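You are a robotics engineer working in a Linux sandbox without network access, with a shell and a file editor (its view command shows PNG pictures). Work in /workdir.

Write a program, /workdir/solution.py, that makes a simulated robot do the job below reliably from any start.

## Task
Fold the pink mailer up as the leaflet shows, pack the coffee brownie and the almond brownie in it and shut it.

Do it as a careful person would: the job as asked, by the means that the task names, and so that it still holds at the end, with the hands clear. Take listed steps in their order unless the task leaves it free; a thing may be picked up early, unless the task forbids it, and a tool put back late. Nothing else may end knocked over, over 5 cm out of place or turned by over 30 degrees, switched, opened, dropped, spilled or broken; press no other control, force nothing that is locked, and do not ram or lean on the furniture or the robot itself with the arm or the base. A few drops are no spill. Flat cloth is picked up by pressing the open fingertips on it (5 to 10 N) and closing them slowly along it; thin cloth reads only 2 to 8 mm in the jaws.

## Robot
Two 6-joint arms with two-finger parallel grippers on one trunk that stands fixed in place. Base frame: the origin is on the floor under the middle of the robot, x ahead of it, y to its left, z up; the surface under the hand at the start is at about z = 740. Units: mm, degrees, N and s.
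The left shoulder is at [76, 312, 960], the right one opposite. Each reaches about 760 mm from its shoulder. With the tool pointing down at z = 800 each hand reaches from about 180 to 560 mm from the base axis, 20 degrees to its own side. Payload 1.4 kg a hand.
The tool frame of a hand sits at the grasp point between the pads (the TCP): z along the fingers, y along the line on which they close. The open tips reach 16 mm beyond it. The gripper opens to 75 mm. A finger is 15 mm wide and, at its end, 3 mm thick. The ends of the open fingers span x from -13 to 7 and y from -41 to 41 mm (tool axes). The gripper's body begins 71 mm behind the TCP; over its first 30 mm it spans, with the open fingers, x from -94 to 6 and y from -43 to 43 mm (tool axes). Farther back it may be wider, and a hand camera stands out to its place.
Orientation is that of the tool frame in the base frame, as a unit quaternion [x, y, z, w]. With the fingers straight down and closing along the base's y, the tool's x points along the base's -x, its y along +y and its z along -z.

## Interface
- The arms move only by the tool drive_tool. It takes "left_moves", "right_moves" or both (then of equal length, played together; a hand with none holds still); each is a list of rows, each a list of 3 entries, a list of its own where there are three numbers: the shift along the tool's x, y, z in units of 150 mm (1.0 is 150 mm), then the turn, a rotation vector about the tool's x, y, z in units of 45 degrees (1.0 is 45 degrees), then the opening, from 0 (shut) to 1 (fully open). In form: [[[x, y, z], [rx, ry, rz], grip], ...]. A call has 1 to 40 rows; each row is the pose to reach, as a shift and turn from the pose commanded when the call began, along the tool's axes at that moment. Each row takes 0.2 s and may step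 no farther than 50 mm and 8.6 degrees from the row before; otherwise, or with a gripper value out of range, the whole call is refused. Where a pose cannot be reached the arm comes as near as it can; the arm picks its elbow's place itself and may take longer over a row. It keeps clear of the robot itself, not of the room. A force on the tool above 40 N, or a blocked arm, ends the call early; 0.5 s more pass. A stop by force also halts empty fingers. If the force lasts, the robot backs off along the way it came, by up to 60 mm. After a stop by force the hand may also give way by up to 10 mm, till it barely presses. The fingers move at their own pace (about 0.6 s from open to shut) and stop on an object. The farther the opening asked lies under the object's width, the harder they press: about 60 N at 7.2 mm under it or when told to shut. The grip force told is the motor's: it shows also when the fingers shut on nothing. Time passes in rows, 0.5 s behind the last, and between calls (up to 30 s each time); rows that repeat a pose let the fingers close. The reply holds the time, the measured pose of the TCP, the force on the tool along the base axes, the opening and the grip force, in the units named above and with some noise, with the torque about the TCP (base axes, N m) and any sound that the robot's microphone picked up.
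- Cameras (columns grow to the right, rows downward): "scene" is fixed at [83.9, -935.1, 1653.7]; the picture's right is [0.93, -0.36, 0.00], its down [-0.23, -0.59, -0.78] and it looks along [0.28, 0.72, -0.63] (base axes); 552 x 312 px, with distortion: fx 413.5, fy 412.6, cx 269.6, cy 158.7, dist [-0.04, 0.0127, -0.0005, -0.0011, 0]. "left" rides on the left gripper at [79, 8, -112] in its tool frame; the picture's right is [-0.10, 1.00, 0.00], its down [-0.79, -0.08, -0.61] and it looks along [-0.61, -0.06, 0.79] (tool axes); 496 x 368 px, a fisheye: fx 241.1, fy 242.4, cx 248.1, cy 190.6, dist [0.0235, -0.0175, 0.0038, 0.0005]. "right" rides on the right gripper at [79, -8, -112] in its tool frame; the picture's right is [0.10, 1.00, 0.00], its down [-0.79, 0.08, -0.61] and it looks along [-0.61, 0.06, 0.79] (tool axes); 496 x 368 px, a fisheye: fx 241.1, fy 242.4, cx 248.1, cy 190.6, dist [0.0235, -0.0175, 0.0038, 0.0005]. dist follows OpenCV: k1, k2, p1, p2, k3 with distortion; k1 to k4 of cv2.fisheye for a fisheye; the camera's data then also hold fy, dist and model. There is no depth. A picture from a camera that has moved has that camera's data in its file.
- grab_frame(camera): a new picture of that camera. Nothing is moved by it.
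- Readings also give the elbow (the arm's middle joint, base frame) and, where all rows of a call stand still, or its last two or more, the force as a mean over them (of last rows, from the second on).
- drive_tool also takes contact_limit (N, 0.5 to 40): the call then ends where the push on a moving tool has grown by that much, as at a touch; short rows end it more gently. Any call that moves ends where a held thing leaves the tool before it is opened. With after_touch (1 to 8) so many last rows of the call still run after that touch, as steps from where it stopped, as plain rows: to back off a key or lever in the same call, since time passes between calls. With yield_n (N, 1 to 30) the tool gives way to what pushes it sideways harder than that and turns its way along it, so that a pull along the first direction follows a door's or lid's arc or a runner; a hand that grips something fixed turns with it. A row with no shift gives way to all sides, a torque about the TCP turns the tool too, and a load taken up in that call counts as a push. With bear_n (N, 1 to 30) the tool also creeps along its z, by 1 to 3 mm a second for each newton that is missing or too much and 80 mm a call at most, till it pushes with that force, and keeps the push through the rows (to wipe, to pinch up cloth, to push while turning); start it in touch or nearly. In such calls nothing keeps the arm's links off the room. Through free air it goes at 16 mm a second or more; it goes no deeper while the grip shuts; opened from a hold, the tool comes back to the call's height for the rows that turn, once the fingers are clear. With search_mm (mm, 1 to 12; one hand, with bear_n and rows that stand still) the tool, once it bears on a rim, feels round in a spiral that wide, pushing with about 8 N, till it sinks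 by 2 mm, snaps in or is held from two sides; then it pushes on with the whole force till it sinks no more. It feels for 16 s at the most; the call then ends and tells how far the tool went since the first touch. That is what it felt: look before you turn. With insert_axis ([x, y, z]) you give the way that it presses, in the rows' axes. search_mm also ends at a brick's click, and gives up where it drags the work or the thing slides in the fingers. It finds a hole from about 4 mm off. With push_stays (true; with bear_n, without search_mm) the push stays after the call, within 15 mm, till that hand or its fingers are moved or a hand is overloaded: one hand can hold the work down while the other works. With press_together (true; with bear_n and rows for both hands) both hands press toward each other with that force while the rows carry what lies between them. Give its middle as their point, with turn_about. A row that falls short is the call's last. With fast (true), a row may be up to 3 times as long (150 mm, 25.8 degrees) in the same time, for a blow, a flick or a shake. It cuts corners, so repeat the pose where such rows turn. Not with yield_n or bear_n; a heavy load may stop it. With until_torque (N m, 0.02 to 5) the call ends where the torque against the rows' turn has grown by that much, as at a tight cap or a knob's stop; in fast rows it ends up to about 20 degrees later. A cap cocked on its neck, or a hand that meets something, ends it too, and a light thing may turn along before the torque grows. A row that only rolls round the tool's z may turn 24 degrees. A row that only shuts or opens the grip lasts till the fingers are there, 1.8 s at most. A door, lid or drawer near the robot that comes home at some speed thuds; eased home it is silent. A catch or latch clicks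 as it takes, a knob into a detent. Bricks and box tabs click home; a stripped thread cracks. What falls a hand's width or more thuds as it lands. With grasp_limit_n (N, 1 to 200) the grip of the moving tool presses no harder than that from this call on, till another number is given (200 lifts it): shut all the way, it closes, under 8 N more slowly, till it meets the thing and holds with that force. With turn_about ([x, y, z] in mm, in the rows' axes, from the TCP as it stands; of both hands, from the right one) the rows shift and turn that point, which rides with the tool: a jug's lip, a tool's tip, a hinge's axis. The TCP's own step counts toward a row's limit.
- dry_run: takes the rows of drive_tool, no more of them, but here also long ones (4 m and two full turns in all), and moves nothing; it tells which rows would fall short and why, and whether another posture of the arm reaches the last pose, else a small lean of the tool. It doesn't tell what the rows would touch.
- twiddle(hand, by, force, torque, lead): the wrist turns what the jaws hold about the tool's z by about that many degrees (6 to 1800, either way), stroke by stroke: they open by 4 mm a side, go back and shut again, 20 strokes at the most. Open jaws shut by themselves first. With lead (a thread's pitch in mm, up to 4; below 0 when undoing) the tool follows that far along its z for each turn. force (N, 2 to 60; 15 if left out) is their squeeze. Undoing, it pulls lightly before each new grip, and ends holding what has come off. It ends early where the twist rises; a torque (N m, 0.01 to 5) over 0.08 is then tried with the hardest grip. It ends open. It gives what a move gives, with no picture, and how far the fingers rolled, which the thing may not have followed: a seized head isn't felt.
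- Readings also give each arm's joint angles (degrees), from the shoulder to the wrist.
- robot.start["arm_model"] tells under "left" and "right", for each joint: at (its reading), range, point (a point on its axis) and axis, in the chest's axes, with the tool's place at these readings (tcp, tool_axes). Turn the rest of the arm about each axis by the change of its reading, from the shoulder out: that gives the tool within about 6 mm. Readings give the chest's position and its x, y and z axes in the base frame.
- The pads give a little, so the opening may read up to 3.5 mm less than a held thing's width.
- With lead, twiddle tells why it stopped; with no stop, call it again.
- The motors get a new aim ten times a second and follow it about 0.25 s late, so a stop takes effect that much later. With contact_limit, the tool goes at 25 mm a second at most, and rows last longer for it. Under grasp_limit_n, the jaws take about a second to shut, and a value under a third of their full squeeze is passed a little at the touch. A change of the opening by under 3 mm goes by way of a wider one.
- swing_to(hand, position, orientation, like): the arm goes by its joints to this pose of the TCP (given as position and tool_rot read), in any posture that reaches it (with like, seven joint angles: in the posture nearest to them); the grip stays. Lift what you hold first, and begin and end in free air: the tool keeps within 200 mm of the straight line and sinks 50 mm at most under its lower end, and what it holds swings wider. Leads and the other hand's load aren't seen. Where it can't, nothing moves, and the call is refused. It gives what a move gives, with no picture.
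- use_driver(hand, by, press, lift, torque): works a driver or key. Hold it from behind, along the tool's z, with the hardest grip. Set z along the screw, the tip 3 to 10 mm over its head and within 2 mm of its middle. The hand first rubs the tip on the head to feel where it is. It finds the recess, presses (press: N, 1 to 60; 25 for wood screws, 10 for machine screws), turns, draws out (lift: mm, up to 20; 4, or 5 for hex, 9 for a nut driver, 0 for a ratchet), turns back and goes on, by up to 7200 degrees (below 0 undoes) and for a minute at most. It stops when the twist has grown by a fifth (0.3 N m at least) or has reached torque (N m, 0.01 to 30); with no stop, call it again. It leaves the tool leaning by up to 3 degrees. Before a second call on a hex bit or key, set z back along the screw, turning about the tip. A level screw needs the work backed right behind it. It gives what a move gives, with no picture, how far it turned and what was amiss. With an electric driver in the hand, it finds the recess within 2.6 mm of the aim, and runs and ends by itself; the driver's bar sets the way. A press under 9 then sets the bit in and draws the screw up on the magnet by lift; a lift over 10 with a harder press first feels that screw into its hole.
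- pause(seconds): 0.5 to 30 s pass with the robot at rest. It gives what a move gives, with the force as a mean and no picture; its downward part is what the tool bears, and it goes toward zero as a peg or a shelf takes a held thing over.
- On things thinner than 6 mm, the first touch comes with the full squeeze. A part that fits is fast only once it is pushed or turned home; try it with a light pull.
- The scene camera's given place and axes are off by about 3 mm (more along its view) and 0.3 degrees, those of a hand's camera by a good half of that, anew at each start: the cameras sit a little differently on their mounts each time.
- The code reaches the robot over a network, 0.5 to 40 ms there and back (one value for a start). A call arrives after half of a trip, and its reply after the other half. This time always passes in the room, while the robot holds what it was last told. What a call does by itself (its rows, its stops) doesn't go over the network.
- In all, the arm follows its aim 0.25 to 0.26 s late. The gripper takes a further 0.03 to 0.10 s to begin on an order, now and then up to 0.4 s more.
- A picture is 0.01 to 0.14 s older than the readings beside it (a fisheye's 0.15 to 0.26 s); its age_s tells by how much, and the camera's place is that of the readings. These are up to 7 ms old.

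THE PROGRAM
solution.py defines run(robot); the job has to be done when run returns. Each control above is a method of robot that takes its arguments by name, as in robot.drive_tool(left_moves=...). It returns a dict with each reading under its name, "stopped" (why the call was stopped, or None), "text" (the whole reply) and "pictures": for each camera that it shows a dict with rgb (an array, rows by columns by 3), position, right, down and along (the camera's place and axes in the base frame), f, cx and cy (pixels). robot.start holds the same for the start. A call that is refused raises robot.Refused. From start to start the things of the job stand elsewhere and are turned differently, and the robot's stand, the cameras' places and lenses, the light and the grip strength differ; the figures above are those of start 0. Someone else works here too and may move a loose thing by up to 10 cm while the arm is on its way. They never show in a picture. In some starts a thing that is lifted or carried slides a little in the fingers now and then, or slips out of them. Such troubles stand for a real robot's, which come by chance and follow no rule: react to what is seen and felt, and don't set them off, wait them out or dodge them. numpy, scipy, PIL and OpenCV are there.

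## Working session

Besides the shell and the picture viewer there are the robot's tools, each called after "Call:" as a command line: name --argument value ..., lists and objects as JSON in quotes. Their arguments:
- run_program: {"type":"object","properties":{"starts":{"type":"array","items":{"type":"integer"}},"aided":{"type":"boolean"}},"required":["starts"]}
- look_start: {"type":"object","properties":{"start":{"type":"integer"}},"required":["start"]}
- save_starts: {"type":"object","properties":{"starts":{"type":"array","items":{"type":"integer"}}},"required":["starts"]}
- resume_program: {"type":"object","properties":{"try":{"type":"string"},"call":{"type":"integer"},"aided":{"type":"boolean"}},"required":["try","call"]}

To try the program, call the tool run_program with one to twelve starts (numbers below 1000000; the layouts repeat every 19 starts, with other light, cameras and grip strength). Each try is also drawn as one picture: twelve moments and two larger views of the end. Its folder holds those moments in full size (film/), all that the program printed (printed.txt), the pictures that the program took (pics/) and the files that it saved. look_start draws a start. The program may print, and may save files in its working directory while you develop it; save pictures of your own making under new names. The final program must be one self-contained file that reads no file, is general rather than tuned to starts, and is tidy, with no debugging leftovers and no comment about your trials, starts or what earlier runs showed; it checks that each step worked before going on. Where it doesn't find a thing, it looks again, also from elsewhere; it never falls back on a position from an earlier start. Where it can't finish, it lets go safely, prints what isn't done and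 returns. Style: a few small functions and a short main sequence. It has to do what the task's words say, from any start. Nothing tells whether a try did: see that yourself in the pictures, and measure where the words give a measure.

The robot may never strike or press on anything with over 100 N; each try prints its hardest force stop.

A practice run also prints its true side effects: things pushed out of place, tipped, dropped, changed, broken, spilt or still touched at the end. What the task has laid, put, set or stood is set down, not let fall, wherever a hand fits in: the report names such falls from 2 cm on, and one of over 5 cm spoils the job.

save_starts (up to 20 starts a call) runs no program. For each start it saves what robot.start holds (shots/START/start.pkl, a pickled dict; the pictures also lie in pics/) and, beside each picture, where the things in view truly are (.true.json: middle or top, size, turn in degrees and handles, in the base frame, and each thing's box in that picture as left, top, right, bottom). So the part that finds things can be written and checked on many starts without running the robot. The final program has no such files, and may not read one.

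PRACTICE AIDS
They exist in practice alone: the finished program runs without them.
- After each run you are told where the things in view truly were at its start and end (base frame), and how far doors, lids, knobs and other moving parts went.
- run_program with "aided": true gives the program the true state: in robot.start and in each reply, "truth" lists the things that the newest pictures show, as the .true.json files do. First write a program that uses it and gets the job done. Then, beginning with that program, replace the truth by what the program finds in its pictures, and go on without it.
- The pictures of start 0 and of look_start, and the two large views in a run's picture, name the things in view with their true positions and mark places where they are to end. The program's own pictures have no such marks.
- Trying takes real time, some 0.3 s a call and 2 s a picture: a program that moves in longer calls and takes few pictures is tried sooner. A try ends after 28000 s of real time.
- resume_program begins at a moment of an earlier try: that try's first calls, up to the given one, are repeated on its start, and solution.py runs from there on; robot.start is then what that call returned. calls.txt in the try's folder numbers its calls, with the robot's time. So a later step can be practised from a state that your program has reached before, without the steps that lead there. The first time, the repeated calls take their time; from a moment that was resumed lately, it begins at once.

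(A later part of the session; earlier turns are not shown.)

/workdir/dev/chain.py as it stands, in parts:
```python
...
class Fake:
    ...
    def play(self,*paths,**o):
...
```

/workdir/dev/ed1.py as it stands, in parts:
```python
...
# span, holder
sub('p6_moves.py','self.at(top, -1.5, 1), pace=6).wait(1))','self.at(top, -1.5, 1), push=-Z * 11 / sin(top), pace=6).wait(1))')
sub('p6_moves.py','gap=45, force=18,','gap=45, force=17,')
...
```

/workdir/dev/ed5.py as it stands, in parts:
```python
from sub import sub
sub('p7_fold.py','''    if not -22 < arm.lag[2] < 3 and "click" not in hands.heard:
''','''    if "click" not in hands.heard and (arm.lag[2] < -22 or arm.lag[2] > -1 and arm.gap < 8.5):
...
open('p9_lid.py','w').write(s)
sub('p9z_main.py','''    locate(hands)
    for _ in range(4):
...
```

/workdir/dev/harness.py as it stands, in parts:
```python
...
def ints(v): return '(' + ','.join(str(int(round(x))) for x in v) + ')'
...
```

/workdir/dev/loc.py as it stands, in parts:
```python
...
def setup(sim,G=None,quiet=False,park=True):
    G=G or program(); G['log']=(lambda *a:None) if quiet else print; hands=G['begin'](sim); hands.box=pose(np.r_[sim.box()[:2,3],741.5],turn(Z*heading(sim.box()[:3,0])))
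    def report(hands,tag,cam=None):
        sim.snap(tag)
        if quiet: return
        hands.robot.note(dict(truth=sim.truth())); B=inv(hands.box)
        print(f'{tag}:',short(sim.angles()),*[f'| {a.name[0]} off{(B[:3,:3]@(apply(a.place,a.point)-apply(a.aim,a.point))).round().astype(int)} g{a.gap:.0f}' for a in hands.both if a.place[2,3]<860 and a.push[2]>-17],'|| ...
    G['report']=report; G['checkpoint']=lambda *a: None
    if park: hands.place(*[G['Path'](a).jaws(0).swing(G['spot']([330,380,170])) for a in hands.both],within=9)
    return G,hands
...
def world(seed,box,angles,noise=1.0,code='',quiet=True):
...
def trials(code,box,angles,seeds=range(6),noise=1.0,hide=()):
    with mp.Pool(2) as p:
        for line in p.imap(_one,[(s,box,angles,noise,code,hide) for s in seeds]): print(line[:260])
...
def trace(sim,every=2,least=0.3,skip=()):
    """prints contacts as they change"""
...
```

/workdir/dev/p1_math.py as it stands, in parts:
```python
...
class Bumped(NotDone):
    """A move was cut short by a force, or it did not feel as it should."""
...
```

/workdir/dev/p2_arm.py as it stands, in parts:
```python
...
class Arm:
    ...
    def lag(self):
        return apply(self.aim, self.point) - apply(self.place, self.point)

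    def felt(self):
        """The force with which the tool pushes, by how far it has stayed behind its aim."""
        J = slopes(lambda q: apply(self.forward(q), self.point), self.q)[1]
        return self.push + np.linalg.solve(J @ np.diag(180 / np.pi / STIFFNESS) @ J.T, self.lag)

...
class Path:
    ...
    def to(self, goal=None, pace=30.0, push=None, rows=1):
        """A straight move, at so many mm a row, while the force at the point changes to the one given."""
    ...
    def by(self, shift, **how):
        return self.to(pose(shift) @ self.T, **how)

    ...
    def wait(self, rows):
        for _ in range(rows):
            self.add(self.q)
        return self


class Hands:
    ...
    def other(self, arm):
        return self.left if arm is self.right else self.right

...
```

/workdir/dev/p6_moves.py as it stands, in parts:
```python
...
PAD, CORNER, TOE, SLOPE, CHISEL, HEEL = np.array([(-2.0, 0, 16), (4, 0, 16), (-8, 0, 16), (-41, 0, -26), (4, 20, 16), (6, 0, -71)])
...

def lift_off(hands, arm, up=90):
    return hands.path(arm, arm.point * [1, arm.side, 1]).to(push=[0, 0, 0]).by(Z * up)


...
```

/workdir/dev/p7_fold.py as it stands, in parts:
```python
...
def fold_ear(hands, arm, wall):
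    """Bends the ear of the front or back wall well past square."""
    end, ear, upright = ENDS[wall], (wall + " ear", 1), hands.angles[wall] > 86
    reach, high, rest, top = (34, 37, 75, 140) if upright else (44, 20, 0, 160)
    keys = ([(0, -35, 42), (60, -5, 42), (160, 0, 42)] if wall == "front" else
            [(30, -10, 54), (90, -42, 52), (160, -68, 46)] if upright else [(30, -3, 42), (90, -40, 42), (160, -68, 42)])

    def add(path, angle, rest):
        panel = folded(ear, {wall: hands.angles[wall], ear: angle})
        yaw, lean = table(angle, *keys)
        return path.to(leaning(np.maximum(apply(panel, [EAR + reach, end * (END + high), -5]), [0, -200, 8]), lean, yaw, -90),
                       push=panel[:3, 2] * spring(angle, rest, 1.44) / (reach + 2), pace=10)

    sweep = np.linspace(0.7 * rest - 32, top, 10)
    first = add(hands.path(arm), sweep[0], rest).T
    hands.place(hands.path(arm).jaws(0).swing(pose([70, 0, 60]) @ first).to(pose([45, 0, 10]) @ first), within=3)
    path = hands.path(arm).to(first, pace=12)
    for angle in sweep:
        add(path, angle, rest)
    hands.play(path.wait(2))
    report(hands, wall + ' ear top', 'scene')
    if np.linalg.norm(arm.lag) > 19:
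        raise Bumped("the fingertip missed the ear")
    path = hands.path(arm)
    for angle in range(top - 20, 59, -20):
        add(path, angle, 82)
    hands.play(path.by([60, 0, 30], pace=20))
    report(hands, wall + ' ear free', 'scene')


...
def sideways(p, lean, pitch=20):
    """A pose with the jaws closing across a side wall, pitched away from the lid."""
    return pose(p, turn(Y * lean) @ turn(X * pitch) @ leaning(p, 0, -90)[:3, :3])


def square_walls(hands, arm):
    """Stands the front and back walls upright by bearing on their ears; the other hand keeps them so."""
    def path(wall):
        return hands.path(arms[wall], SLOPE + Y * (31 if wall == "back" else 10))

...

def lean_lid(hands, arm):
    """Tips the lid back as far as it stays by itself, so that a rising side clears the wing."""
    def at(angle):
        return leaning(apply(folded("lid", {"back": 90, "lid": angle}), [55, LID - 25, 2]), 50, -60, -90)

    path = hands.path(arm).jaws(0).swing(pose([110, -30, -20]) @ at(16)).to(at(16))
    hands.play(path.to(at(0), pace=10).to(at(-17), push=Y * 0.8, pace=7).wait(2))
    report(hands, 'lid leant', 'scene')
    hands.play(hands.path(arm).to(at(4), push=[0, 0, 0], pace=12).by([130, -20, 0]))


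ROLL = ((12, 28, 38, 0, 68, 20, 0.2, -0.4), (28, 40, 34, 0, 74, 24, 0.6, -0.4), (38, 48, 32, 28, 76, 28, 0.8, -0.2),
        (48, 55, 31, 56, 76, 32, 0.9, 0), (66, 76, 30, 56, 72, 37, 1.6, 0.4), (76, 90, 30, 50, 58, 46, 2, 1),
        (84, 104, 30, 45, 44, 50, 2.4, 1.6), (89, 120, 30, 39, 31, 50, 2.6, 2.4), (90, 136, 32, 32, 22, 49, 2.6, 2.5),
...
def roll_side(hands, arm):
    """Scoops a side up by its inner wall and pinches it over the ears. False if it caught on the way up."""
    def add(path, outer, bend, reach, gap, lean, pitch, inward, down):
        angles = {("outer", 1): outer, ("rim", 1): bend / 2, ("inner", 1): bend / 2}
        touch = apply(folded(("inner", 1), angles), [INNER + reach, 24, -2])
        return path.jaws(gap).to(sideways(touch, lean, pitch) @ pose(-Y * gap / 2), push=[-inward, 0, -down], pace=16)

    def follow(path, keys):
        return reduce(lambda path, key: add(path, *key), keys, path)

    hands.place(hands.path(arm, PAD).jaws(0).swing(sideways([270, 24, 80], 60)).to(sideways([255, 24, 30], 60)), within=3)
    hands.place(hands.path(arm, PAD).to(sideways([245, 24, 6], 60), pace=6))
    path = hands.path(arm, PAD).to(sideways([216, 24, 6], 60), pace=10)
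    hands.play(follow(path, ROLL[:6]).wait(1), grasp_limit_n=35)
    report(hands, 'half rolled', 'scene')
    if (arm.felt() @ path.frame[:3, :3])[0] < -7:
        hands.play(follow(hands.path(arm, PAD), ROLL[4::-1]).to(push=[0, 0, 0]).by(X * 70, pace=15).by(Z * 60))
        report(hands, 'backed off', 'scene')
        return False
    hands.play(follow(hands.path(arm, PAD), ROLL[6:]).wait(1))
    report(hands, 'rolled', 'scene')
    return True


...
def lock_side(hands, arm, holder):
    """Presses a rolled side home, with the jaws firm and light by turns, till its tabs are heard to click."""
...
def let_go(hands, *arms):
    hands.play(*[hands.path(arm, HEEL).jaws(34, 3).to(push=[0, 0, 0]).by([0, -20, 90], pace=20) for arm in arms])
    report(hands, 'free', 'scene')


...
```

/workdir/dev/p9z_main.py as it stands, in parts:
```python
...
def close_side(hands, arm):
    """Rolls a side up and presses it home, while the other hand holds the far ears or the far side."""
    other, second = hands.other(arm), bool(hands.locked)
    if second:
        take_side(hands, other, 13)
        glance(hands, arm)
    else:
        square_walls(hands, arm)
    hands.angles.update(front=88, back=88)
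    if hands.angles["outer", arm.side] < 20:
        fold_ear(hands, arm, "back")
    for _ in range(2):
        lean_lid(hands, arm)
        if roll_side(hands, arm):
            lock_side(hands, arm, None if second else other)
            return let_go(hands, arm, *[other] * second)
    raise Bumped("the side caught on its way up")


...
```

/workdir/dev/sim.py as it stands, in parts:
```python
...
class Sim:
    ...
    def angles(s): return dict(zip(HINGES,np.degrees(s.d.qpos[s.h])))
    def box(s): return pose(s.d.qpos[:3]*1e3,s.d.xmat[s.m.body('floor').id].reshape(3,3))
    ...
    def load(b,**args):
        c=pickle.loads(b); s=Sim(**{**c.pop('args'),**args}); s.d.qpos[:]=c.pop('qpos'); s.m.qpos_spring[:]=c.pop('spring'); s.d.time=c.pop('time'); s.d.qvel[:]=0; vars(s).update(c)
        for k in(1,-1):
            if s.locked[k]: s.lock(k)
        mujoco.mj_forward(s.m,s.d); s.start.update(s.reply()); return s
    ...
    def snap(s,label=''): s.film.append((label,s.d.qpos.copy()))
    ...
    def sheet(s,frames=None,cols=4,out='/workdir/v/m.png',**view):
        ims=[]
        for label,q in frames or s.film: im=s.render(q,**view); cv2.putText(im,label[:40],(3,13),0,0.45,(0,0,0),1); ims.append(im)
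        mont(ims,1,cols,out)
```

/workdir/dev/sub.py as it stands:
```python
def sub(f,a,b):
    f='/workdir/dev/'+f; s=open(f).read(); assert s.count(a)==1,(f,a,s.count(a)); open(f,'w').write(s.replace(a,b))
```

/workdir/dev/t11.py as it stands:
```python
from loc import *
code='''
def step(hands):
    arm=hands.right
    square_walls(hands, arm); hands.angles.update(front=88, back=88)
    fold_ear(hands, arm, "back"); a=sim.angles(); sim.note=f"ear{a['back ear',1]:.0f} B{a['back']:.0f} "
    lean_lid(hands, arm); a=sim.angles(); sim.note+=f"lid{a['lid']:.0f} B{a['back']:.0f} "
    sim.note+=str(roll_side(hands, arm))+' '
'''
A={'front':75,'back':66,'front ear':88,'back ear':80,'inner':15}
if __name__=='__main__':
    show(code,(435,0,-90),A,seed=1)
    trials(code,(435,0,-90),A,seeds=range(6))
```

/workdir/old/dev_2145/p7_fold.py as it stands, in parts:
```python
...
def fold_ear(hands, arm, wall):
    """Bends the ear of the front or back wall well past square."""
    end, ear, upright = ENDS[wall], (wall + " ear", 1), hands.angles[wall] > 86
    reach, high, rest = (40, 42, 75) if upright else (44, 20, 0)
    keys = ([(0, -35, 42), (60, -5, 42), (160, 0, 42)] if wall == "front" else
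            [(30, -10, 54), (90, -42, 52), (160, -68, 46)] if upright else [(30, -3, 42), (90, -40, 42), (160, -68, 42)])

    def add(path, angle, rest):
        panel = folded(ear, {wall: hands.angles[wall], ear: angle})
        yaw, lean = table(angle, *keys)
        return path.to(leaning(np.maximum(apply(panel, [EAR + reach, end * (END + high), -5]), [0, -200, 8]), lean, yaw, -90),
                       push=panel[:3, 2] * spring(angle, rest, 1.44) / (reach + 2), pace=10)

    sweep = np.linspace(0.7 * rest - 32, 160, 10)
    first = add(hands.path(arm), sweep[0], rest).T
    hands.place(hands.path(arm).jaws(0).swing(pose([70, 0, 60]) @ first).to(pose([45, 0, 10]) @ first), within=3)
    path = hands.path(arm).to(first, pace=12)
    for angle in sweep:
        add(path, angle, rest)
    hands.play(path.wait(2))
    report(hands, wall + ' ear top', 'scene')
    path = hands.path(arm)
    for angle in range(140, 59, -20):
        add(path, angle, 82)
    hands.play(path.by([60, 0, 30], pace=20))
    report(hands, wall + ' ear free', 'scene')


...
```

```bash
cd /workdir/dev; sed -i 's/        if not r: sim.stops=.*/        pass/' loc.py; cat > t12.py <<'E'
from t11 import *
seed=int(sys.argv[1])
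sim,G,hands=world(seed,(435,0,-90),A,1.0,code,quiet=True)
arm=hands.right
G['square_walls'](hands,arm); hands.angles.update(front=88,back=88); G['fold_ear'](hands,arm,'back'); G['lean_lid'](hands,arm)
sim.film=[]; sim.every=0
trace(sim,every=2,skip=('l_','Lfront','Lback'))
run=sim.run
def r2(*a,**k):
    r=run(*a,**k); sim.snap(f'{sim.d.time-sim.t0:.1f}'); return r
sim.run=r2
G['roll_side'](hands,arm)
F=sim.film[-36:-6:4]; sim.sheet(F,eye=(150,-600,120),at=(140,0,50),span=330)
E
python3 t12.py 3 2>&1 | sed -E 's/L[A-Za-z]+=[-0-9]+ //g' | cut -c1-220 | head -30
```

```text
  t36.4 F=92 B=92 lid=-10 RFE=88 RBE=79 Rinner=13 | Rfront_ear>floor:1.7@97,-3,1 Rback_ear>Router:0.4@104,4,1
  t36.6 F=92 B=92 lid=-10 RFE=88 RBE=79 Rinner=13 | Rfront_ear>floor:1.7@97,-3,1 Rback_ear>Router:0.4@104,4,1
  t37.0 F=92 B=92 lid=-11 RFE=88 RBE=79 Rinner=13 | Rfront_ear>floor:1.6@97,-3,1 Rback_ear>Router:0.4@104,4,1
  t37.4 F=92 B=92 lid=-11 RFE=88 RBE=79 Rinner=13 | Rfront_ear>floor:1.5@97,-3,1 Rback_ear>Router:0.3@104,4,1
  t37.8 F=92 B=92 lid=-11 RFE=88 RBE=79 Rinner=13 | Rfront_ear>floor:1.5@97,-3,1
  t38.2 F=92 B=92 lid=-11 RFE=88 RBE=79 Rinner=13 | Rfront_ear>floor:1.4@97,-3,1
  t38.6 F=92 B=92 lid=-11 RFE=88 RBE=79 Rinner=13 | Rfront_ear>floor:1.3@97,-3,1
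  t39.0 F=92 B=92 lid=-11 RFE=88 RBE=79 Rinner=13 | Rfront_ear>floor:1.2@97,-3,1
  t39.6 F=92 B=92 lid=-11 RFE=88 RBE=79 Rinner=13 | Rfront_ear>floor:1.2@97,-3,1
  t40.2 F=92 B=92 lid=-11 RFE=88 RBE=79 Rinner=13 | Rfront_ear>floor:1.2@97,-3,1
  t40.6 F=92 B=92 lid=-11 RFE=88 RBE=79 Rinner=13 | Rfront_ear>floor:1.2@97,-3,1
  t41.0 F=92 B=92 lid=-11 RFE=88 RBE=79 Rinner=13 | Rfront_ear>floor:1.1@97,-3,1
  t41.4 F=92 B=92 lid=-11 RFE=88 RBE=79 Rinner=13 | Rfront_ear>floor:1.1@97,-3,1
  t42.0 F=92 B=92 lid=-11 RFE=88 RBE=79 Rinner=13 | Rfront_ear>floor:1.2@97,-3,1
  t42.4 F=92 B=92 lid=-11 RFE=88 RBE=79 Rinner=13 | Rfront_ear>floor:1.3@97,-3,1
  t43.0 F=92 B=92 lid=-11 RFE=88 RBE=79 Rinner=13 | Rfront_ear>floor:1.3@97,-3,1
  t43.4 F=92 B=92 lid=-10 RFE=88 RBE=79 Rinner=15 | Rfront_ear>floor:1.8@97,-3,1 Rback_ear>Router:1.1@104,4,2
  t43.6 F=92 B=92 lid=-10 RFE=88 RBE=79 Rrim=3 Rinner=19 | Rfront_ear>floor:1.9@97,-3,1 Rback_ear>Router:1.8@104,4,2 r_finger+1>Rinner:0.8@225,2,23
  t43.8 F=92 B=92 lid=-10 RFE=88 RBE=79 Rrim=7 Rinner=26 | Rfront_ear>floor:1.9@97,-3,1 Rback_ear>Router:3.0@106,4,2 r_finger+1>Rinner:0.6@220,3,34
  t44.2 F=92 B=92 lid=-10 RFE=88 RBE=79 Router=4 Rrim=15 Rinner=38 | Rfront_ear>floor:4.0@96,-3,1 Rfront_ear>Router:0.6@98,-3,1 Rback_ear>Router:6.0@107,4,2 r_finger+0>Rinner:1.1@191,10,40
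  t44.6 F=92 B=91 lid=-10 RFE=88 RBE=79 Router=8 Rrim=20 Rinner=53 | Rfront_ear>floor:4.4@96,-3,1 Rfront_ear>Router:1.3@98,-3,1 Rback_ear>Router:8.4@107,4,3 r_finger+0>Rinner:1.2@175,9,54
  t45.0 F=92 B=91 lid=-9 RFE=88 RBE=79 Router=4 Rrim=27 Rinner=86 | Rfront_ear>floor:0.6@97,-3,1 r_finger-0>Rinner:3.3@159,4,26
  t45.2 F=92 B=91 lid=-9 RFE=88 RBE=79 Router=4 Rrim=33 Rinner=99 | r_finger-0>Rinner:3.4@153,4,23
  t45.4 F=92 B=91 lid=-8 RFE=88 RBE=79 Router=5 Rrim=42 Rinner=106 | r_finger-0>Rinner:3.9@144,6,24
  t45.8 F=92 B=91 lid=-8 RFE=88 RBE=80 Router=6 Rrim=41 Rinner=115 | r_finger-0>Rinner:1.6@115,7,29
  t46.0 F=92 B=91 lid=-8 RFE=88 RBE=82 Router=7 Rrim=38 Rinner=114 | r_finger-0>Rback_ear:0.5@104,6,37 r_finger-0>Rinner:1.4@109,3,35
  t46.2 F=92 B=91 lid=-8 RFE=88 RBE=88 Router=7 Rrim=36 Rinner=113 | r_finger-0>Rback_ear:0.5@99,6,38 r_finger-0>Rinner:0.9@111,-4,38
  t46.4 F=92 B=91 lid=-8 RFE=88 RBE=92 Router=6 Rrim=36 Rinner=112 | r_finger-1>Rinner:1.3@112,-9,39
  t46.6 F=92 B=91 lid=-8 RFE=88 RBE=92 Rrim=35 Rinner=114 | r_finger-0>Rback_ear:0.6@94,6,35 r_finger-1>Rinner:1.2@113,-11,37
  t47.2 F=92 B=91 lid=-8 RFE=88 RBE=93 Rrim=34 Rinner=113 | r_finger-0>Rback_ear:0.6@94,7,35 r_finger-1>Rinner:0.9@117,-15,39
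```

View /workdir/v/m.png

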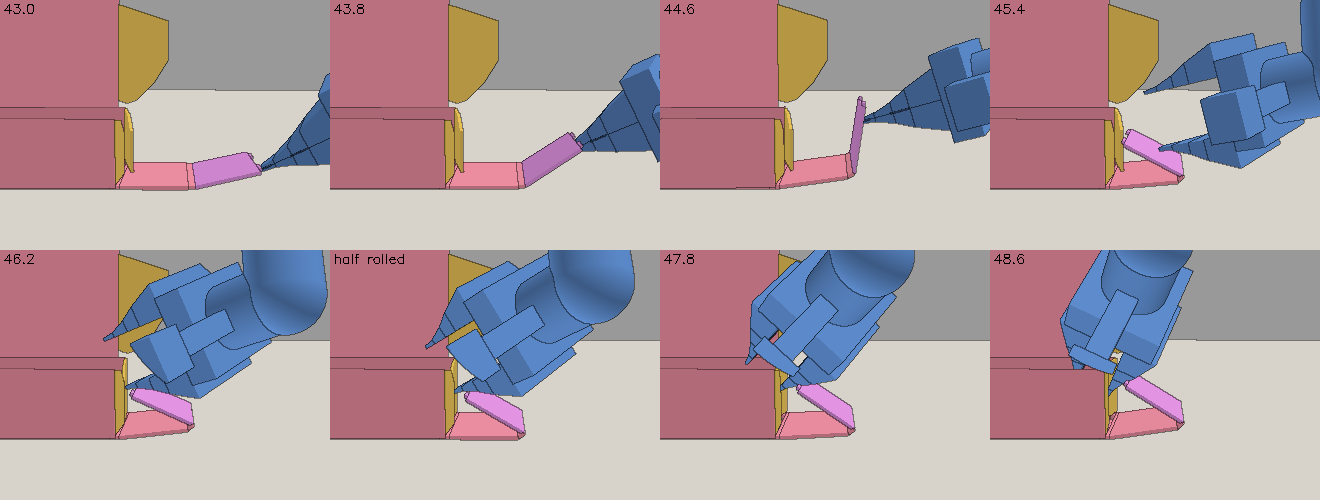

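```bash
cd /workdir/runs; grep -oE "^#[0-9]+ [a-z0-9 .-]*:?.*Lid=-[3-9][0-9]* |^#[0-9]+ .*Lid=-1[0-9] " 0[1-5]*/log.txt | sed -E 's/true\([^)]*\) err\([^)]*\)//' | cut -c1-140 | head -30; echo; grep -nE "Lid=" 051*/log.txt | cut -c1-150 | head; echo; grep -hE "Lid=" 02[1-9]*/log.txt 03[0-6]*/log.txt | cut -c1-110 | head -40
```

```text
015_start17/log.txt:#71 sweep 12 [ 0. -0.  0.]: B=3 Lid=-4 
015_start17/log.txt:#73 sweep 30 [ 0.  -0.2  0.4]: B=3 Lid=-4 
015_start17/log.txt:#75 sweep 45 [ 0.  -0.8  0.8]: B=3 Lid=-4 
015_start17/log.txt:#77 sweep 60 [ 0.  -1.4  0.8]: B=3 Lid=-4 
015_start17/log.txt:#79 sweep 75 [ 0.  -2.1  0.6]: B=3 Lid=-4 
018_start17/log.txt:#86 sweep 100 [-0.  -3.7 -0.6]: B=93 Lid=-4 
021_start17/log.txt:#124 back free: B=76 Lid=-11 
021_start17/log.txt:#134 pushed 68: B=65 Lbe=-1 Liw=15 Lwt=1 Lid=-11 
021_start17/log.txt:#136 free: B=64 Lbe=-1 Liw=15 Lwt=1 Lid=-11 
021_start17/log.txt:#138 pushed 58: B=57 Lbe=-1 Liw=15 Lwt=1 Lid=-11 
021_start17/log.txt:#140 free: B=57 Lbe=-1 Liw=15 Lwt=1 Lid=-11 
021_start17/log.txt:#142 pushed 48: B=47 Lbe=-1 Liw=15 Lwt=1 Lid=-11 
021_start17/log.txt:#144 later: B=47 Lbe=-1 Liw=15 Lwt=1 Lid=-11 
021_start17/log.txt:#146 free: B=56 Lbe=-1 Liw=15 Lwt=1 Lid=-11 
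021_start17/log.txt:#148 pushed 38: B=37 Lbe=-1 Liw=15 Lwt=1 Lid=-11 
021_start17/log.txt:#150 free: B=53 Lbe=-1 Liw=15 Lwt=1 Lid=-11 
021_start17/log.txt:#152 pushed 26: B=16 Lbe=-1 Liw=15 Lwt=1 Lid=-11 
021_start17/log.txt:#169 back free: B=72 Lwt=1 Lid=-10 
022_start17/log.txt:#145 roll 41: B=69 F=43 Liw=16 Lid=-11 
022_start17/log.txt:#149 opened: B=69 F=15 Liw=16 Lid=-11 
022_start17/log.txt:#158 front top: B=70 F=36 Lbe=-1 Low=1 Lid=-11 
022_start17/log.txt:#161 front free: B=70 F=26 Lbe=-1 Lid=-11 
023_start17/log.txt:#158 row 3: B=69 F=15 Lbe=-1 Lid=-11 
023_start17/log.txt:#160 row 6: B=69 F=15 Lbe=-1 Lid=-11 
023_start17/log.txt:#162 row 9: B=69 F=15 Lbe=-1 Lid=-11 
023_start17/log.txt:#164 row 12: B=69 F=15 Lbe=-1 Lid=-11 
023_start17/log.txt:#166 row 15: B=69 F=15 Lbe=-1 Lid=-11 
023_start17/log.txt:#168 row 3: B=69 F=16 Lbe=-1 Lid=-11 
023_start17/log.txt:#170 row 6: B=69 F=26 Lbe=-1 Lid=-11 
023_start17/log.txt:#172 row 9: B=69 F=38 Lbe=-1 Lid=-11 


#119 back top: B=134 Lid=-22 Riw=16 RLw=1 Rwt=1 box[401.0, -13.0, 741.0] -90.0 tilt 0 | l tip[ -2.9 -99.8  -0.
#121 back top later: B=136 Lid=-25 Rbe=-3 Riw=16 RLw=1 Rwt=1 box[401.0, -13.0, 741.0] -90.0 tilt 0 | l tip[ -2
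#124 back free: B=76 Lid=-11 Rbe=2 Riw=16 RLw=1 Rwt=1 box[401.0, -13.0, 741.0] -90.0 tilt 0 | l tip[ 10.4 -91.
  located 401.2 -12.8 -90.5 B=76 Lid=-11 Rbe=2 Riw=16 RLw=1 Rwt=1 box[401.0, -13.0, 741.0] -90.0 tilt 0
#134 pushed 68: B=65 Lbe=-1 Liw=15 Lwt=1 Lid=-11 Rbe=1 Riw=16 RLw=1 Rwt=1 box[401.0, -13.0, 742.0] -90.0 tilt 
#136 free: B=64 Lbe=-1 Liw=15 Lwt=1 Lid=-11 Rbe=1 Riw=16 RLw=1 Rwt=1 box[401.0, -13.0, 742.0] -90.0 tilt 0 | l
#138 pushed 58: B=57 Lbe=-1 Liw=15 Lwt=1 Lid=-11 Rbe=1 Riw=16 RLw=1 Rwt=1 box[401.0, -13.0, 742.0] -90.0 tilt 
#140 free: B=57 Lbe=-1 Liw=15 Lwt=1 Lid=-11 Rbe=1 Riw=16 RLw=1 Rwt=1 box[401.0, -13.0, 742.0] -90.0 tilt 0 | l
#142 pushed 48: B=47 Lbe=-1 Liw=15 Lwt=1 Lid=-11 Rbe=1 Riw=16 RLw=1 Rwt=1 box[401.0, -13.0, 742.0] -90.0 tilt 
#144 later: B=47 Lbe=-1 Liw=15 Lwt=1 Lid=-11 Rbe=1 Riw=16 RLw=1 Rwt=1 box[401.0, -13.0, 742.0] -90.0 tilt 0 | 
#146 free: B=56 Lbe=-1 Liw=15 Lwt=1 Lid=-11 Rbe=1 Riw=16 RLw=1 Rwt=1 box[401.0, -13.0, 742.0] -90.0 tilt 0 | l
#148 pushed 38: B=37 Lbe=-1 Liw=15 Lwt=1 Lid=-11 Rbe=1 Riw=16 RLw=1 Rwt=1 box[401.0, -13.0, 742.0] -90.0 tilt 
#150 free: B=53 Lbe=-1 Liw=15 Lwt=1 Lid=-11 Rbe=1 Riw=16 RLw=1 Rwt=1 box[401.0, -13.0, 742.0] -90.0 tilt 0 | l
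#152 pushed 26: B=16 Lbe=-1 Liw=15 Lwt=1 Lid=-11 Rbe=1 Riw=16 RLw=1 Rwt=1 box[401.0, -13.0, 742.0] -90.0 tilt 
#166 back top: B=137 Lid=-25 Rbe=-3 Riw=16 RLw=1 Rwt=1 box[401.0, -13.0, 741.0] -90.0 tilt 0 | l tip[  -4.  -1
#169 back free: B=72 Lwt=1 Lid=-10 Rbe=-1 Riw=16 RLw=1 Rwt=1 box[405.0, -14.0, 741.0] -90.0 tilt 0 | l tip[  8
  located 404.8 -14.2 -90.0 B=72 Lwt=1 Lid=-10 Rbe=-1 Riw=16 RLw=1 Rwt=1 box[405.0, -14.0, 741.0] -90.0 tilt 0
  located 433.7 -4.2 -89.3 B=73 Liw=16 Lid=-11 Rbe=1 Riw=16 RLw=1 Rwt=1 Tk=-1 box[434.0, -4.0, 742.0] -89.0 ti
#145 roll 41: B=69 F=43 Liw=16 Lid=-11 Rbe=1 Riw=16 RLw=1 Rwt=1 box[436.0, -2.0, 741.0] -90.0 tilt 0 | r tip[ 
#149 opened: B=69 F=15 Liw=16 Lid=-11 Rbe=1 Riw=16 RLw=1 Rwt=1 box[436.0, -2.0, 741.0] -90.0 tilt 0 | r tip[ 7
  located 435.8 -2.2 -89.5 B=69 F=15 Liw=16 Lid=-11 Rbe=1 Riw=16 RLw=1 Rwt=1 box[436.0, -2.0, 741.0] -90.0 til
#158 front top: B=70 F=36 Lbe=-1 Low=1 Lid=-11 Rbe=1 box[453.0, -5.0, 741.0] -81.0 tilt 0 | l tip[-16.5  39.7 
#161 front free: B=70 F=26 Lbe=-1 Lid=-11 Rbe=1 RLw=1 Tk=-1 box[453.0, -6.0, 741.0] -81.0 tilt 0 | l tip[-11. 
  located 452.7 -5.5 -80.9 B=70 F=26 Lbe=-1 Lid=-11 Rbe=1 RLw=1 Tk=-1 box[453.0, -6.0, 741.0] -81.0 tilt 0
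  located 435.8 -2.2 -89.5 B=69 F=15 Liw=16 Lid=-11 Rbe=1 Riw=16 RLw=1 Rwt=1 box[436.0, -2.0, 741.0] -90.0 til
#158 row 3: B=69 F=15 Lbe=-1 Lid=-11 Rbe=1 Riw=16 Rwt=1 box[436.0, -2.0, 741.0] -90.0 tilt 0 | l tip[-15.   26
#160 row 6: B=69 F=15 Lbe=-1 Lid=-11 Rbe=1 Riw=16 Rwt=1 box[436.0, -2.0, 741.0] -90.0 tilt 0 | l tip[-14.7  26
#162 row 9: B=69 F=15 Lbe=-1 Lid=-11 Rbe=1 Riw=16 Rwt=1 box[436.0, -2.0, 741.0] -90.0 tilt 0 | l tip[-16.2  25
#164 row 12: B=69 F=15 Lbe=-1 Lid=-11 Rbe=1 Riw=16 Rwt=1 box[436.0, -2.0, 741.0] -90.0 tilt 0 | l tip[-17.5  2
#166 row 15: B=69 F=15 Lbe=-1 Lid=-11 Rbe=1 Riw=16 Rwt=1 box[436.0, -2.0, 741.0] -90.0 tilt 0 | l tip[-17.6  2
#168 row 3: B=69 F=16 Lbe=-1 Lid=-11 Rbe=1 Riw=16 Rwt=1 box[436.0, -2.0, 741.0] -90.0 tilt 0 | l tip[-17.5  24
#170 row 6: B=69 F=26 Lbe=-1 Lid=-11 Rbe=1 Riw=16 Rwt=1 box[436.0, -2.0, 741.0] -90.0 tilt 0 | l tip[-17.5  24
#172 row 9: B=69 F=38 Lbe=-1 Lid=-11 Rbe=1 Riw=16 Rwt=1 box[436.0, -3.0, 741.0] -89.0 tilt 0 | l tip[-17.4  25
#174 row 12: B=69 F=43 Lbe=-1 Lid=-11 Rbe=1 Riw=16 box[440.0, -4.0, 741.0] -87.0 tilt 0 | l tip[-16.5  28.3   
#176 row 15: B=69 F=62 Lbe=-1 Lid=-11 Rbe=1 Riw=16 box[441.0, -4.0, 741.0] -87.0 tilt 0 | l tip[-16.5  28.6   
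#178 row 18: B=69 F=84 Lbe=-1 Lid=-11 Rbe=1 Riw=16 box[441.0, -4.0, 741.0] -87.0 tilt 0 | l tip[-16.5  28.7   
#180 row 21: B=69 F=96 Lbe=-1 Lid=-11 Rbe=1 Riw=16 box[441.0, -4.0, 741.0] -87.0 tilt 0 | l tip[-16.5  28.7   
#182 row 24: B=69 F=128 Lbe=-1 Lid=-11 Rbe=1 Riw=16 box[441.0, -4.0, 741.0] -87.0 tilt 0 | l tip[-16.5  28.7  
#184 row 27: B=69 F=136 Lbe=-1 Lfe=-2 Lid=-11 Rbe=1 Rfe=-2 Riw=16 box[441.0, -4.0, 741.0] -87.0 tilt 0 | l tip
#186 row 30: B=69 F=136 Lbe=-1 Lfe=-4 Lid=-11 Rbe=1 Rfe=-4 Riw=16 box[441.0, -5.0, 741.0] -87.0 tilt 0 | l tip
```

```bash
cd /workdir/runs; for d in 047_start17 048_start1 049_start7 049_start18 049_start2 049_start0; do echo "$d: $(grep -oE "checkpoint [a-z_]+|Lid=-?[0-9]+(\[-?[0-9]+\])?|back top|back free" $d/log.txt | sed 's/checkpoint /#/' | tr '\n' ' ' | cut -c1-600)"; done; grep -E "Lid=" 051*/log.txt | cut -c1-120 | head; python3 - <<'E'
import pickle,glob
for r in ('049_start7','049_start18','047_start17'):
    F=pickle.load(open(f'/workdir/runs/{r}/fits.pkl','rb'))
    print(r,[(f['ns'][0],round(f['true'][1].get('back',-99)),round(f['true'][1].get('lid',-99))) for f in F if f['true'][1]])
E
```

```text
047_start17: #calibrate #clear_table #begin_back back top back free #raise_back back top Lid=-15 back free Lid=-2 #raise_front #turn_ears #raise_sides Lid=-2[-7] Lid=-2[5] #pack_both Lid=-6 Lid=-3[1] Lid=-3 #shut_lid Lid=0 Lid=41 Lid=93 Lid=93[90] #end 
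048_start1: #calibrate #clear_table #begin_back back top back free #raise_back back top back free Lid=-6 #raise_front #turn_ears #raise_sides Lid=-6 Lid=-6 #pack_both #shut_lid #end 
049_start7: #calibrate #clear_table #begin_back back top back free #raise_back back top back free #raise_front Lid=-0[-4] Lid=-0[-7] Lid=-0[-6] Lid=-0[-7] #turn_ears #raise_sides #pack_both #shut_lid #end 
049_start18: #calibrate #clear_table #begin_back back top back free Lid=-0[-4] #raise_back back top back free #raise_front #turn_ears #raise_sides Lid=1[-6] Lid=-0[4] Lid=-0[8] 
049_start2: #calibrate #clear_table #begin_back back top back free #raise_back back top back free #raise_front #turn_ears #raise_sides Lid=-0[-6] Lid=-1[-4] 
049_start0: #calibrate #clear_table #begin_back back top back free #raise_back back top back free #raise_front Lid=0[-6] Lid=0[-6] Lid=-0[-4] Lid=-0[-4] #turn_ears #raise_sides Lid=-0 #pack_both #shut_lid #end 
049_start7 [(118, -99, -99), (128, 0, -99), (139, 0, -99), (151, -99, -99), (164, -99, -99), (181, -99, -99), (191, -99, -99), (207, -99, 0), (222, -99, 0), (236, -99, 0), (249, -99, 0), (262, -99, 0), (280, -99, -99), (298, -99, -99), (318, -99, -99), (356, -99, 0), (382, -99, 0), (406, -99, 0), (440, -99, -1), (451, -99, -1), (487, -99, -99)]
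049_start18 [(121, 0, 0), (138, 0, 0), (151, 17, -1), (164, 19, -1), (179, 20, -99), (193, -99, -99), (208, -99, 0), (226, -99, -99), (236, -99, -99), (252, -99, 1), (268, -99, 0), (280, -99, 0), (293, -99, 0), (309, -99, 0), (324, -99, 0), (340, -99, -99), (361, -99, -99), (379, -99, -99), (436, 67, 1), (460, 61, 0), (491, 63, 0)]
047_start17 [(96, 0, -99), (104, 0, -99), (119, -99, -99), (132, -99, -99), (147, -99, -99), (166, -99, -99), (174, -99, -99), (188, -99, -99), (201, -99, -99), (214, -99, -99), (232, -99, -99), (252, -99, -99), (273, -99, -99), (301, 88, -2), (332, -99, -2), (355, -99, -3), (383, 86, -3), (389, 86, -3), (432, 89, 93)]
```

```bash
cd /workdir/dev; cat > ed6.py <<'E'
from sub import sub
sub('p7_fold.py','reach, high, rest, top = (34, 37, 75, 140) if upright else (44, 20, 0, 160)','reach, high, rest = (37, 38, 75) if upright else (44, 20, 0)')
sub('p7_fold.py','0.7 * rest - 32, top, 10','0.7 * rest - 32, 160, 10')
sub('p7_fold.py','range(top - 20, 59, -20)','range(140, 59, -20)')
sub('p9z_main.py','''    if hands.angles["outer", arm.side] < 20:
        fold_ear(hands, arm, "back")
    for _ in range(2):
        lean_lid(hands, arm)
        if roll_side(hands, arm):
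            lock_side(hands, arm, None if second else other)
            return let_go(hands, arm, *[other] * second)
    raise Bumped("the side caught on its way up")
''','''    lean_lid(hands, arm)
    if hands.angles["outer", arm.side] < 20:
        fold_ear(hands, arm, "back")
    if not roll_side(hands, arm):
        lean_lid(hands, arm)
        if not roll_side(hands, arm):
            raise Bumped("the side caught on its way up")
    lock_side(hands, arm, None if second else other)
    let_go(hands, arm, *[other] * second)
''')
E
python3 ed6.py; cat > t11.py <<'E'
from loc import *
code='''
def step(hands):
    arm=hands.right
    square_walls(hands, arm); hands.angles.update(front=88, back=88)
    lean_lid(hands, arm); a=sim.angles(); sim.note=f"lid{a['lid']:.0f} "
    rep=report; 
    def r2(h,tag,*k):
        a=sim.angles()
        if 'ear top' in tag: sim.note+=f"peak{a['back ear',1]:.0f} lag{np.linalg.norm(arm.lag):.0f} "
        if 'half' in tag: sim.note+=f"half F{(arm.felt()@hands.box[:3,:3]).round()} lag{(arm.lag@hands.box[:3,:3]).round()} "
    globals()['report']=r2
    fold_ear(hands, arm, "back"); a=sim.angles(); sim.note+=f"ear{a['back ear',1]:.0f} lid{a['lid']:.0f} "
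    sim.note+=str(roll_side(hands, arm))+' '
'''
A={'front':75,'back':66,'front ear':88,'back ear':80,'inner':15}
if __name__=='__main__':
    trials(code,(435,0,-90),A,seeds=range(10))
E
timeout 550 python3 t11.py 2>&1 | sed -E 's/L[A-Za-z]+=[-0-9]+ //g' | cut -c1-230
```

```text
0: lid-10 peak156 lag2 ear103 lid-10 True F=91 B=91 lid=-7 RFE=90 RBE=90 Rwing=-4 Router=91 Rrim=40 Rinner=125 | moved -1,8,3   t51 limit0 | r_finger>Rfront_ear:14 l_finger>Lback_ear:11 l_finger>Lwing:1 l_finger>Lfront_ear:17 r
1: lid-8 peak156 lag3 ear82 lid-7 False F=90 B=88 RFE=87 RBE=82 Router=6 Rrim=29 Rinner=46 | moved -11,14,7   t50  | r_finger>Rfront_ear:13 l_finger>Lback_ear:15 l_finger>Lfront_ear:25 r_finger>Rback_ear:3 r_finger>Rinner:20 l_wri
2: lid-10 peak153 lag6 ear97 lid-8 True F=91 B=91 lid=-7 RFE=90 RBE=90 Rwing=-4 Router=91 Rrim=38 Rinner=127 | moved -0,4,1   t49  | r_finger>Rfront_ear:14 l_finger>Lback_ear:13 l_finger>Lfront_ear:15 r_finger>Rback_ear:11 r_fi
3: lid-10 peak154 lag5 ear98 lid-9 True F=91 B=91 lid=-7 RFE=90 RBE=90 Rwing=-4 Router=90 Rrim=41 Rinner=124 | moved -4,9,4   t51  | r_finger>Rfront_ear:10 l_finger>Lback_ear:15 r_finger>front:14 l_finger>Lfront_ear:20 r_finger>Rb
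4: lid-10 peak158 lag1 ear104 lid-10 True F=91 B=91 lid=-8 RFE=90 RBE=90 Rwing=-4 Router=91 Rrim=38 Rinner=126 | moved -1,9,3   t50  | r_finger>Rfront_ear:13 l_finger>Lback_ear:11 l_finger>Lwing:1 l_finger>Lfront_ear:17 r_finge
5: lid-10 peak152 lag4 ear104 lid-10 True F=91 B=91 lid=-8 RFE=90 RBE=90 Rwing=-4 Router=91 Rrim=39 Rinner=126 | moved -0,5,1   t50 limit0 | l_finger>Lback_ear:13 r_finger>Rfront_ear:14 l_finger>Lfront_ear:14 r_finger>Rback_ear
6: lid-9 peak153 lag2 ear103 lid-9 True F=91 B=91 lid=-7 RFE=90 RBE=90 Rwing=-3 Router=91 Rrim=39 Rinner=126 | moved -1,7,2   t49 limit0 | r_finger>Rfront_ear:15 l_finger>Lback_ear:18 r_finger>front:15 l_finger>Lfront_ear:16 r_
7: lid-10 peak159 lag2 ear103 lid-10 True F=91 B=91 lid=-7 RFE=90 RBE=90 Rwing=-5 Router=91 Rrim=42 Rinner=124 | moved -1,6,2   t49 limit0 | l_finger>Lback_ear:12 r_finger>Rfront_ear:14 l_finger>Lfront_ear:15 r_finger>Rback_ear:7 
8: lid-10 peak152 lag5 ear105 lid-10 True F=90 B=91 lid=-7 RFE=90 RBE=90 Rwing=-4 Router=90 Rrim=43 Rinner=124 | moved -2,9,3   t51  | r_finger>Rfront_ear:14 l_finger>Lback_ear:11 l_finger>Lwing:1 l_finger>Lfront_ear:17 r_finger>l
9: lid-11 peak158 lag2 ear103 lid-11 True F=91 B=91 lid=-9 RFE=90 RBE=90 Rwing=-3 Router=91 Rrim=39 Rinner=126 | moved -1,5,1   t50 limit0 | l_finger>Lback_ear:15 r_finger>Rfront_ear:14 l_finger>Lfront_ear:15 r_finger>Rback_ear
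```

```bash
cd /workdir/dev; cat > t13.py <<'E'
from loc import *
base='''
def step(hands):
    arm=hands.right
    square_walls(hands, arm); hands.angles.update(front=88, back=88)
    lean_lid(hands, arm)
    if FORCE: hands.play(hands.path(hands.left, SLOPE).to(push=-Z*FORCE).wait(1))
    def r2(h,tag,*k):
        a=sim.angles()
        if 'half' in tag:
            sim.note+=f"half F{(arm.felt()@hands.box[:3,:3]).round()} lag{(arm.lag@hands.box[:3,:3]).round()} o{a['outer',1]:.0f} r{a['rim',1]:.0f} i{a['inner',1]:.0f} B{a['back']:.0f} "
            if FORCE: hands.play(hands.path(hands.left, SLOPE).to(push=-Z*20).wait(1))
    globals()['report']=r2
    a=sim.angles(); sim.note=f"ear{a['back ear',1]:.0f},{a['front ear',1]:.0f} "
    sim.note+=str(roll_side(hands, arm))+' '
'''
A={'front':75,'back':66,'front ear':84,'back ear':77,'inner':15}
DEEP='''
ROLL=((7,18,22,0,62,20,0.4,-0.8),(20,26,22,0,68,22,0.7,-1.0),(34,42,26,10,75,27,0.9,-0.6))+ROLL[3:]
'''
if __name__=='__main__':
    for name,code in (('force 9','FORCE=9\n'),('deep','FORCE=0\n'+DEEP),('both','FORCE=10\n'+DEEP)):
        print(name); trials(code+base,(435,0,-90),A,seeds=range(4))
E
timeout 550 python3 t13.py 2>&1 | sed -E 's/L[A-Za-z]+=[-0-9]+ //g; s/\|[^|]*$//' | cut -c1-230
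```

```text
force 9
0: ear77,83 True F=86 B=84 lid=-4 RFE=84 RBE=77 Router=7 Rrim=22 Rinner=58 | moved -13,7,4   t40 limit1 
1: ear79,81 True F=88 B=88 lid=-5 RFE=90 RBE=92 Router=7 Rrim=37 Rinner=102 | moved -3,6,1   t39  
2: ear77,85 True F=85 B=81 lid=-6 RFE=93 RBE=121 Router=91 Rrim=-4 Rinner=107 | moved -34,15,12   t40 limit0 
3: ear76,81 True F=84 B=75 RFE=93 RBE=106 Router=40 Rrim=45 Rinner=77 | moved -33,10,8   t41  
deep
0: NOTDONE stopped: the force on the tool passed its limit at 40 N F=83 B=90 lid=-5 RFE=99 RBE=107 Router=38 Rinner=125 | moved -24,15,2   t36 limit1 
1: NOTDONE stopped: the force on the tool passed its limit at 40 N F=87 B=91 lid=-5 RFE=99 RBE=108 Router=36 Rinner=127 | moved -16,11,1   t35  
2: ear77,85 True F=93 B=89 lid=-5 RFE=118 RBE=101 Router=34 Rrim=19 Rinner=112 | moved -29,21,4   t37 limit0 
3: NOTDONE stopped: the force on the tool passed its limit at 40 N F=86 B=90 lid=-4 RFE=99 RBE=102 Router=36 Rinner=129 | moved -18,14,2   t37  
both
0: ear77,83 True F=90 B=87 lid=-7 RFE=90 RBE=90 Router=90 Rrim=42 Rinner=124 | moved -0,3,1   t40 limit1 
1: ear79,81 True F=90 B=88 lid=-7 RFE=90 RBE=90 Router=90 Rrim=43 Rinner=124 | moved 0,6,1   t39  
2: ear77,85 True F=90 B=87 lid=-6 RFE=90 RBE=90 Router=90 Rrim=42 Rinner=124 | moved -1,4,1   t40 limit0 
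3: ear76,81 True F=87 B=88 lid=-13 RFE=148 RBE=150 Router=79 Rrim=-17 Rinner=126 | moved -6,35,18   t41  
```

```bash
cd /workdir/dev; cat > ed7.py <<'E'
from sub import sub
sub('p6_moves.py','''def lift_off(hands, arm, up=90):
    return hands.path(arm, arm.point * [1, arm.side, 1]).to(push=[0, 0, 0]).by(Z * up)
''','''def onward(hands, arm):
    """A path for the same point of the tool as the last one."""
    return hands.path(arm, arm.point * [1, arm.side, 1])


def lift_off(hands, arm, up=90):
    return onward(hands, arm).to(push=[0, 0, 0]).by(Z * up)
''')
sub('p7_fold.py','''ROLL = ((12, 28, 38, 0, 68, 20, 0.2, -0.4), (28, 40, 34, 0, 74, 24, 0.6, -0.4), (38, 48, 32, 28, 76, 28, 0.8, -0.2),
''','''ROLL = ((7, 18, 24, 0, 62, 20, 0.4, -0.8), (20, 27, 24, 0, 68, 22, 0.7, -1), (35, 43, 27, 14, 75, 27, 0.9, -0.6),
''')
sub('p7_fold.py','''    """Scoops a side up by its inner wall and pinches it over the ears. False if it caught on the way up."""
''','''    """Scoops a side up by its inner wall and pinches it over the ears. False if it caught on the way up.

    The other hand holds lightly at first, so that the ears can ride up on the outer wall.
    """
''')
sub('p7_fold.py','''    path = hands.path(arm, PAD).to(sideways([216, 24, 6], 60), pace=10)
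    hands.play(follow(path, ROLL[:6]).wait(1), grasp_limit_n=35)
''','''    path, holder = follow(hands.path(arm, PAD).to(sideways([216, 24, 6], 60), pace=10), ROLL[:3]), onward(hands, hands.other(arm))
    firm = holder.push
    holder.to(push=-Z * 9).wait(len(path.rows) - len(holder.rows) - 1).to(push=firm)
    hands.play(follow(path, ROLL[3:6]).wait(1), holder, grasp_limit_n=35)
''')
E
python3 ed7.py; cat > t13.py <<'E'
from loc import *
base='''
def step(hands):
    arm=hands.right
    square_walls(hands, arm); hands.angles.update(front=88, back=88)
    lean_lid(hands, arm)
    if REFOLD: fold_ear(hands, arm, "back")
    def r2(h,tag,*k):
        a=sim.angles()
        if 'half' in tag:
            sim.note+=f"half F{ints(arm.felt()@hands.box[:3,:3])} lag{ints(arm.lag@hands.box[:3,:3])} o{a['outer',1]:.0f} r{a['rim',1]:.0f} i{a['inner',1]:.0f} B{a['back']:.0f} "
    hands.robot.r2=r2
    a=sim.angles(); sim.note=f"ear{a['back ear',1]:.0f},{a['front ear',1]:.0f} "
    roll_side.__globals__['report']=r2
    ok=roll_side(hands, arm); sim.note+=str(ok)+' '
'''
if __name__=='__main__':
    for name,code,A in (('bad ears','REFOLD=0\n',{'front':75,'back':66,'front ear':84,'back ear':77,'inner':15}),('refold','REFOLD=1\n',{'front':75,'back':66,'front ear':88,'back ear':80,'inner':15})):
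        print(name); trials(code+base,(435,0,-90),A,seeds=range(8))
E
timeout 550 python3 t13.py 2>&1 | sed -E 's/L[A-Za-z]+=[-0-9]+ //g; s/\|[^|]*$//' | cut -c1-230
```

```text
bad ears
0: NOTDONE stopped: the force on the tool passed its limit at 40 N F=78 B=89 lid=-5 RFE=97 RBE=100 Router=35 Rinner=131 | moved -32,20,2   t36 limit1 
1: NOTDONE stopped: the force on the tool passed its limit at 40 N F=85 B=90 lid=-5 RFE=99 RBE=106 Router=37 Rinner=126 | moved -19,15,2   t35  
2: ear77,85 half F(-3,2,-3) lag(5,5,-4) o90 r19 i53 B88 True F=91 B=87 lid=-5 RFE=90 RBE=90 Router=90 Rrim=42 Rinner=124 | moved -1,4,1   t37 limit0 
3: NOTDONE stopped: the force on the tool passed its limit at 40 N F=80 B=90 lid=-7 RFE=94 RBE=95 Router=33 Rinner=131 | moved -23,15,2   t37  
4: ear77,82 half F(-3,2,-3) lag(3,4,-2) o90 r20 i53 B89 True F=89 B=89 lid=-9 RFE=90 RBE=90 Router=90 Rrim=41 Rinner=124 | moved -1,6,2   t36  
5: NOTDONE stopped: the force on the tool passed its limit at 40 N F=78 B=89 RFE=95 RBE=97 Router=33 Rinner=133 | moved -29,16,2   t35  
6: ear80,85 half F(-3,3,-3) lag(3,3,-5) o90 r22 i52 B90 True F=91 B=89 lid=-6 RFE=90 RBE=90 Router=90 Rrim=42 Rinner=124 | moved -2,8,2   t36  
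7: ear78,84 half F(-4,3,-3) lag(2,5,-1) o90 r22 i57 B89 True F=91 B=89 lid=-7 RFE=90 RBE=90 Router=90 Rrim=43 Rinner=124 | moved 1,4,0   t37 limit0 
refold
0: ear103,87 half F(-4,2,-3) lag(2,2,-3) o85 r22 i57 B92 True F=90 B=91 lid=-7 RFE=90 RBE=90 Rwing=-5 Router=90 Rrim=41 Rinner=124 | moved -2,8,2   t50 limit0 
1: ear82,87 half F(-3,2,-3) lag(5,4,-5) o90 r21 i49 B90 True F=90 B=89 lid=-4 RFE=90 RBE=90 Router=90 Rrim=41 Rinner=124 | moved -2,6,2   t49  
2: ear97,87 half F(-4,4,-4) lag(3,5,-4) o85 r22 i58 B92 True F=91 B=91 lid=-7 RFE=90 RBE=90 Rwing=-4 Router=91 Rrim=38 Rinner=126 | moved -0,3,1   t49  
3: ear98,88 half F(-3,2,-3) lag(5,4,-5) o90 r21 i50 B91 True F=91 B=91 lid=-8 RFE=90 RBE=90 Router=91 Rrim=39 Rinner=125 | moved -3,8,3   t50  
4: ear104,86 half F(-4,3,-3) lag(2,3,-3) o85 r21 i57 B92 True F=91 B=91 lid=-7 RFE=90 RBE=90 Rwing=-6 Router=90 Rrim=40 Rinner=124 | moved -2,9,2   t50  
5: ear104,88 half F(-3,3,-3) lag(4,5,-4) o85 r21 i59 B92 True F=91 B=91 lid=-8 RFE=90 RBE=90 Rwing=-4 Router=91 Rrim=40 Rinner=125 | moved -0,5,1   t50 limit0 
6: ear103,92 half F(-5,3,-4) lag(1,3,-4) o85 r23 i60 B92 True F=91 B=91 lid=-6 RFE=90 RBE=90 Rwing=-4 Router=91 Rrim=40 Rinner=125 | moved -1,6,2   t49 limit0 
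7: ear103,89 half F(-4,3,-3) lag(1,3,-3) o85 r21 i60 B92 True F=91 B=91 lid=-9 RFE=90 RBE=90 Router=91 Rrim=37 Rinner=127 | moved -1,5,2   t49 limit0 
```

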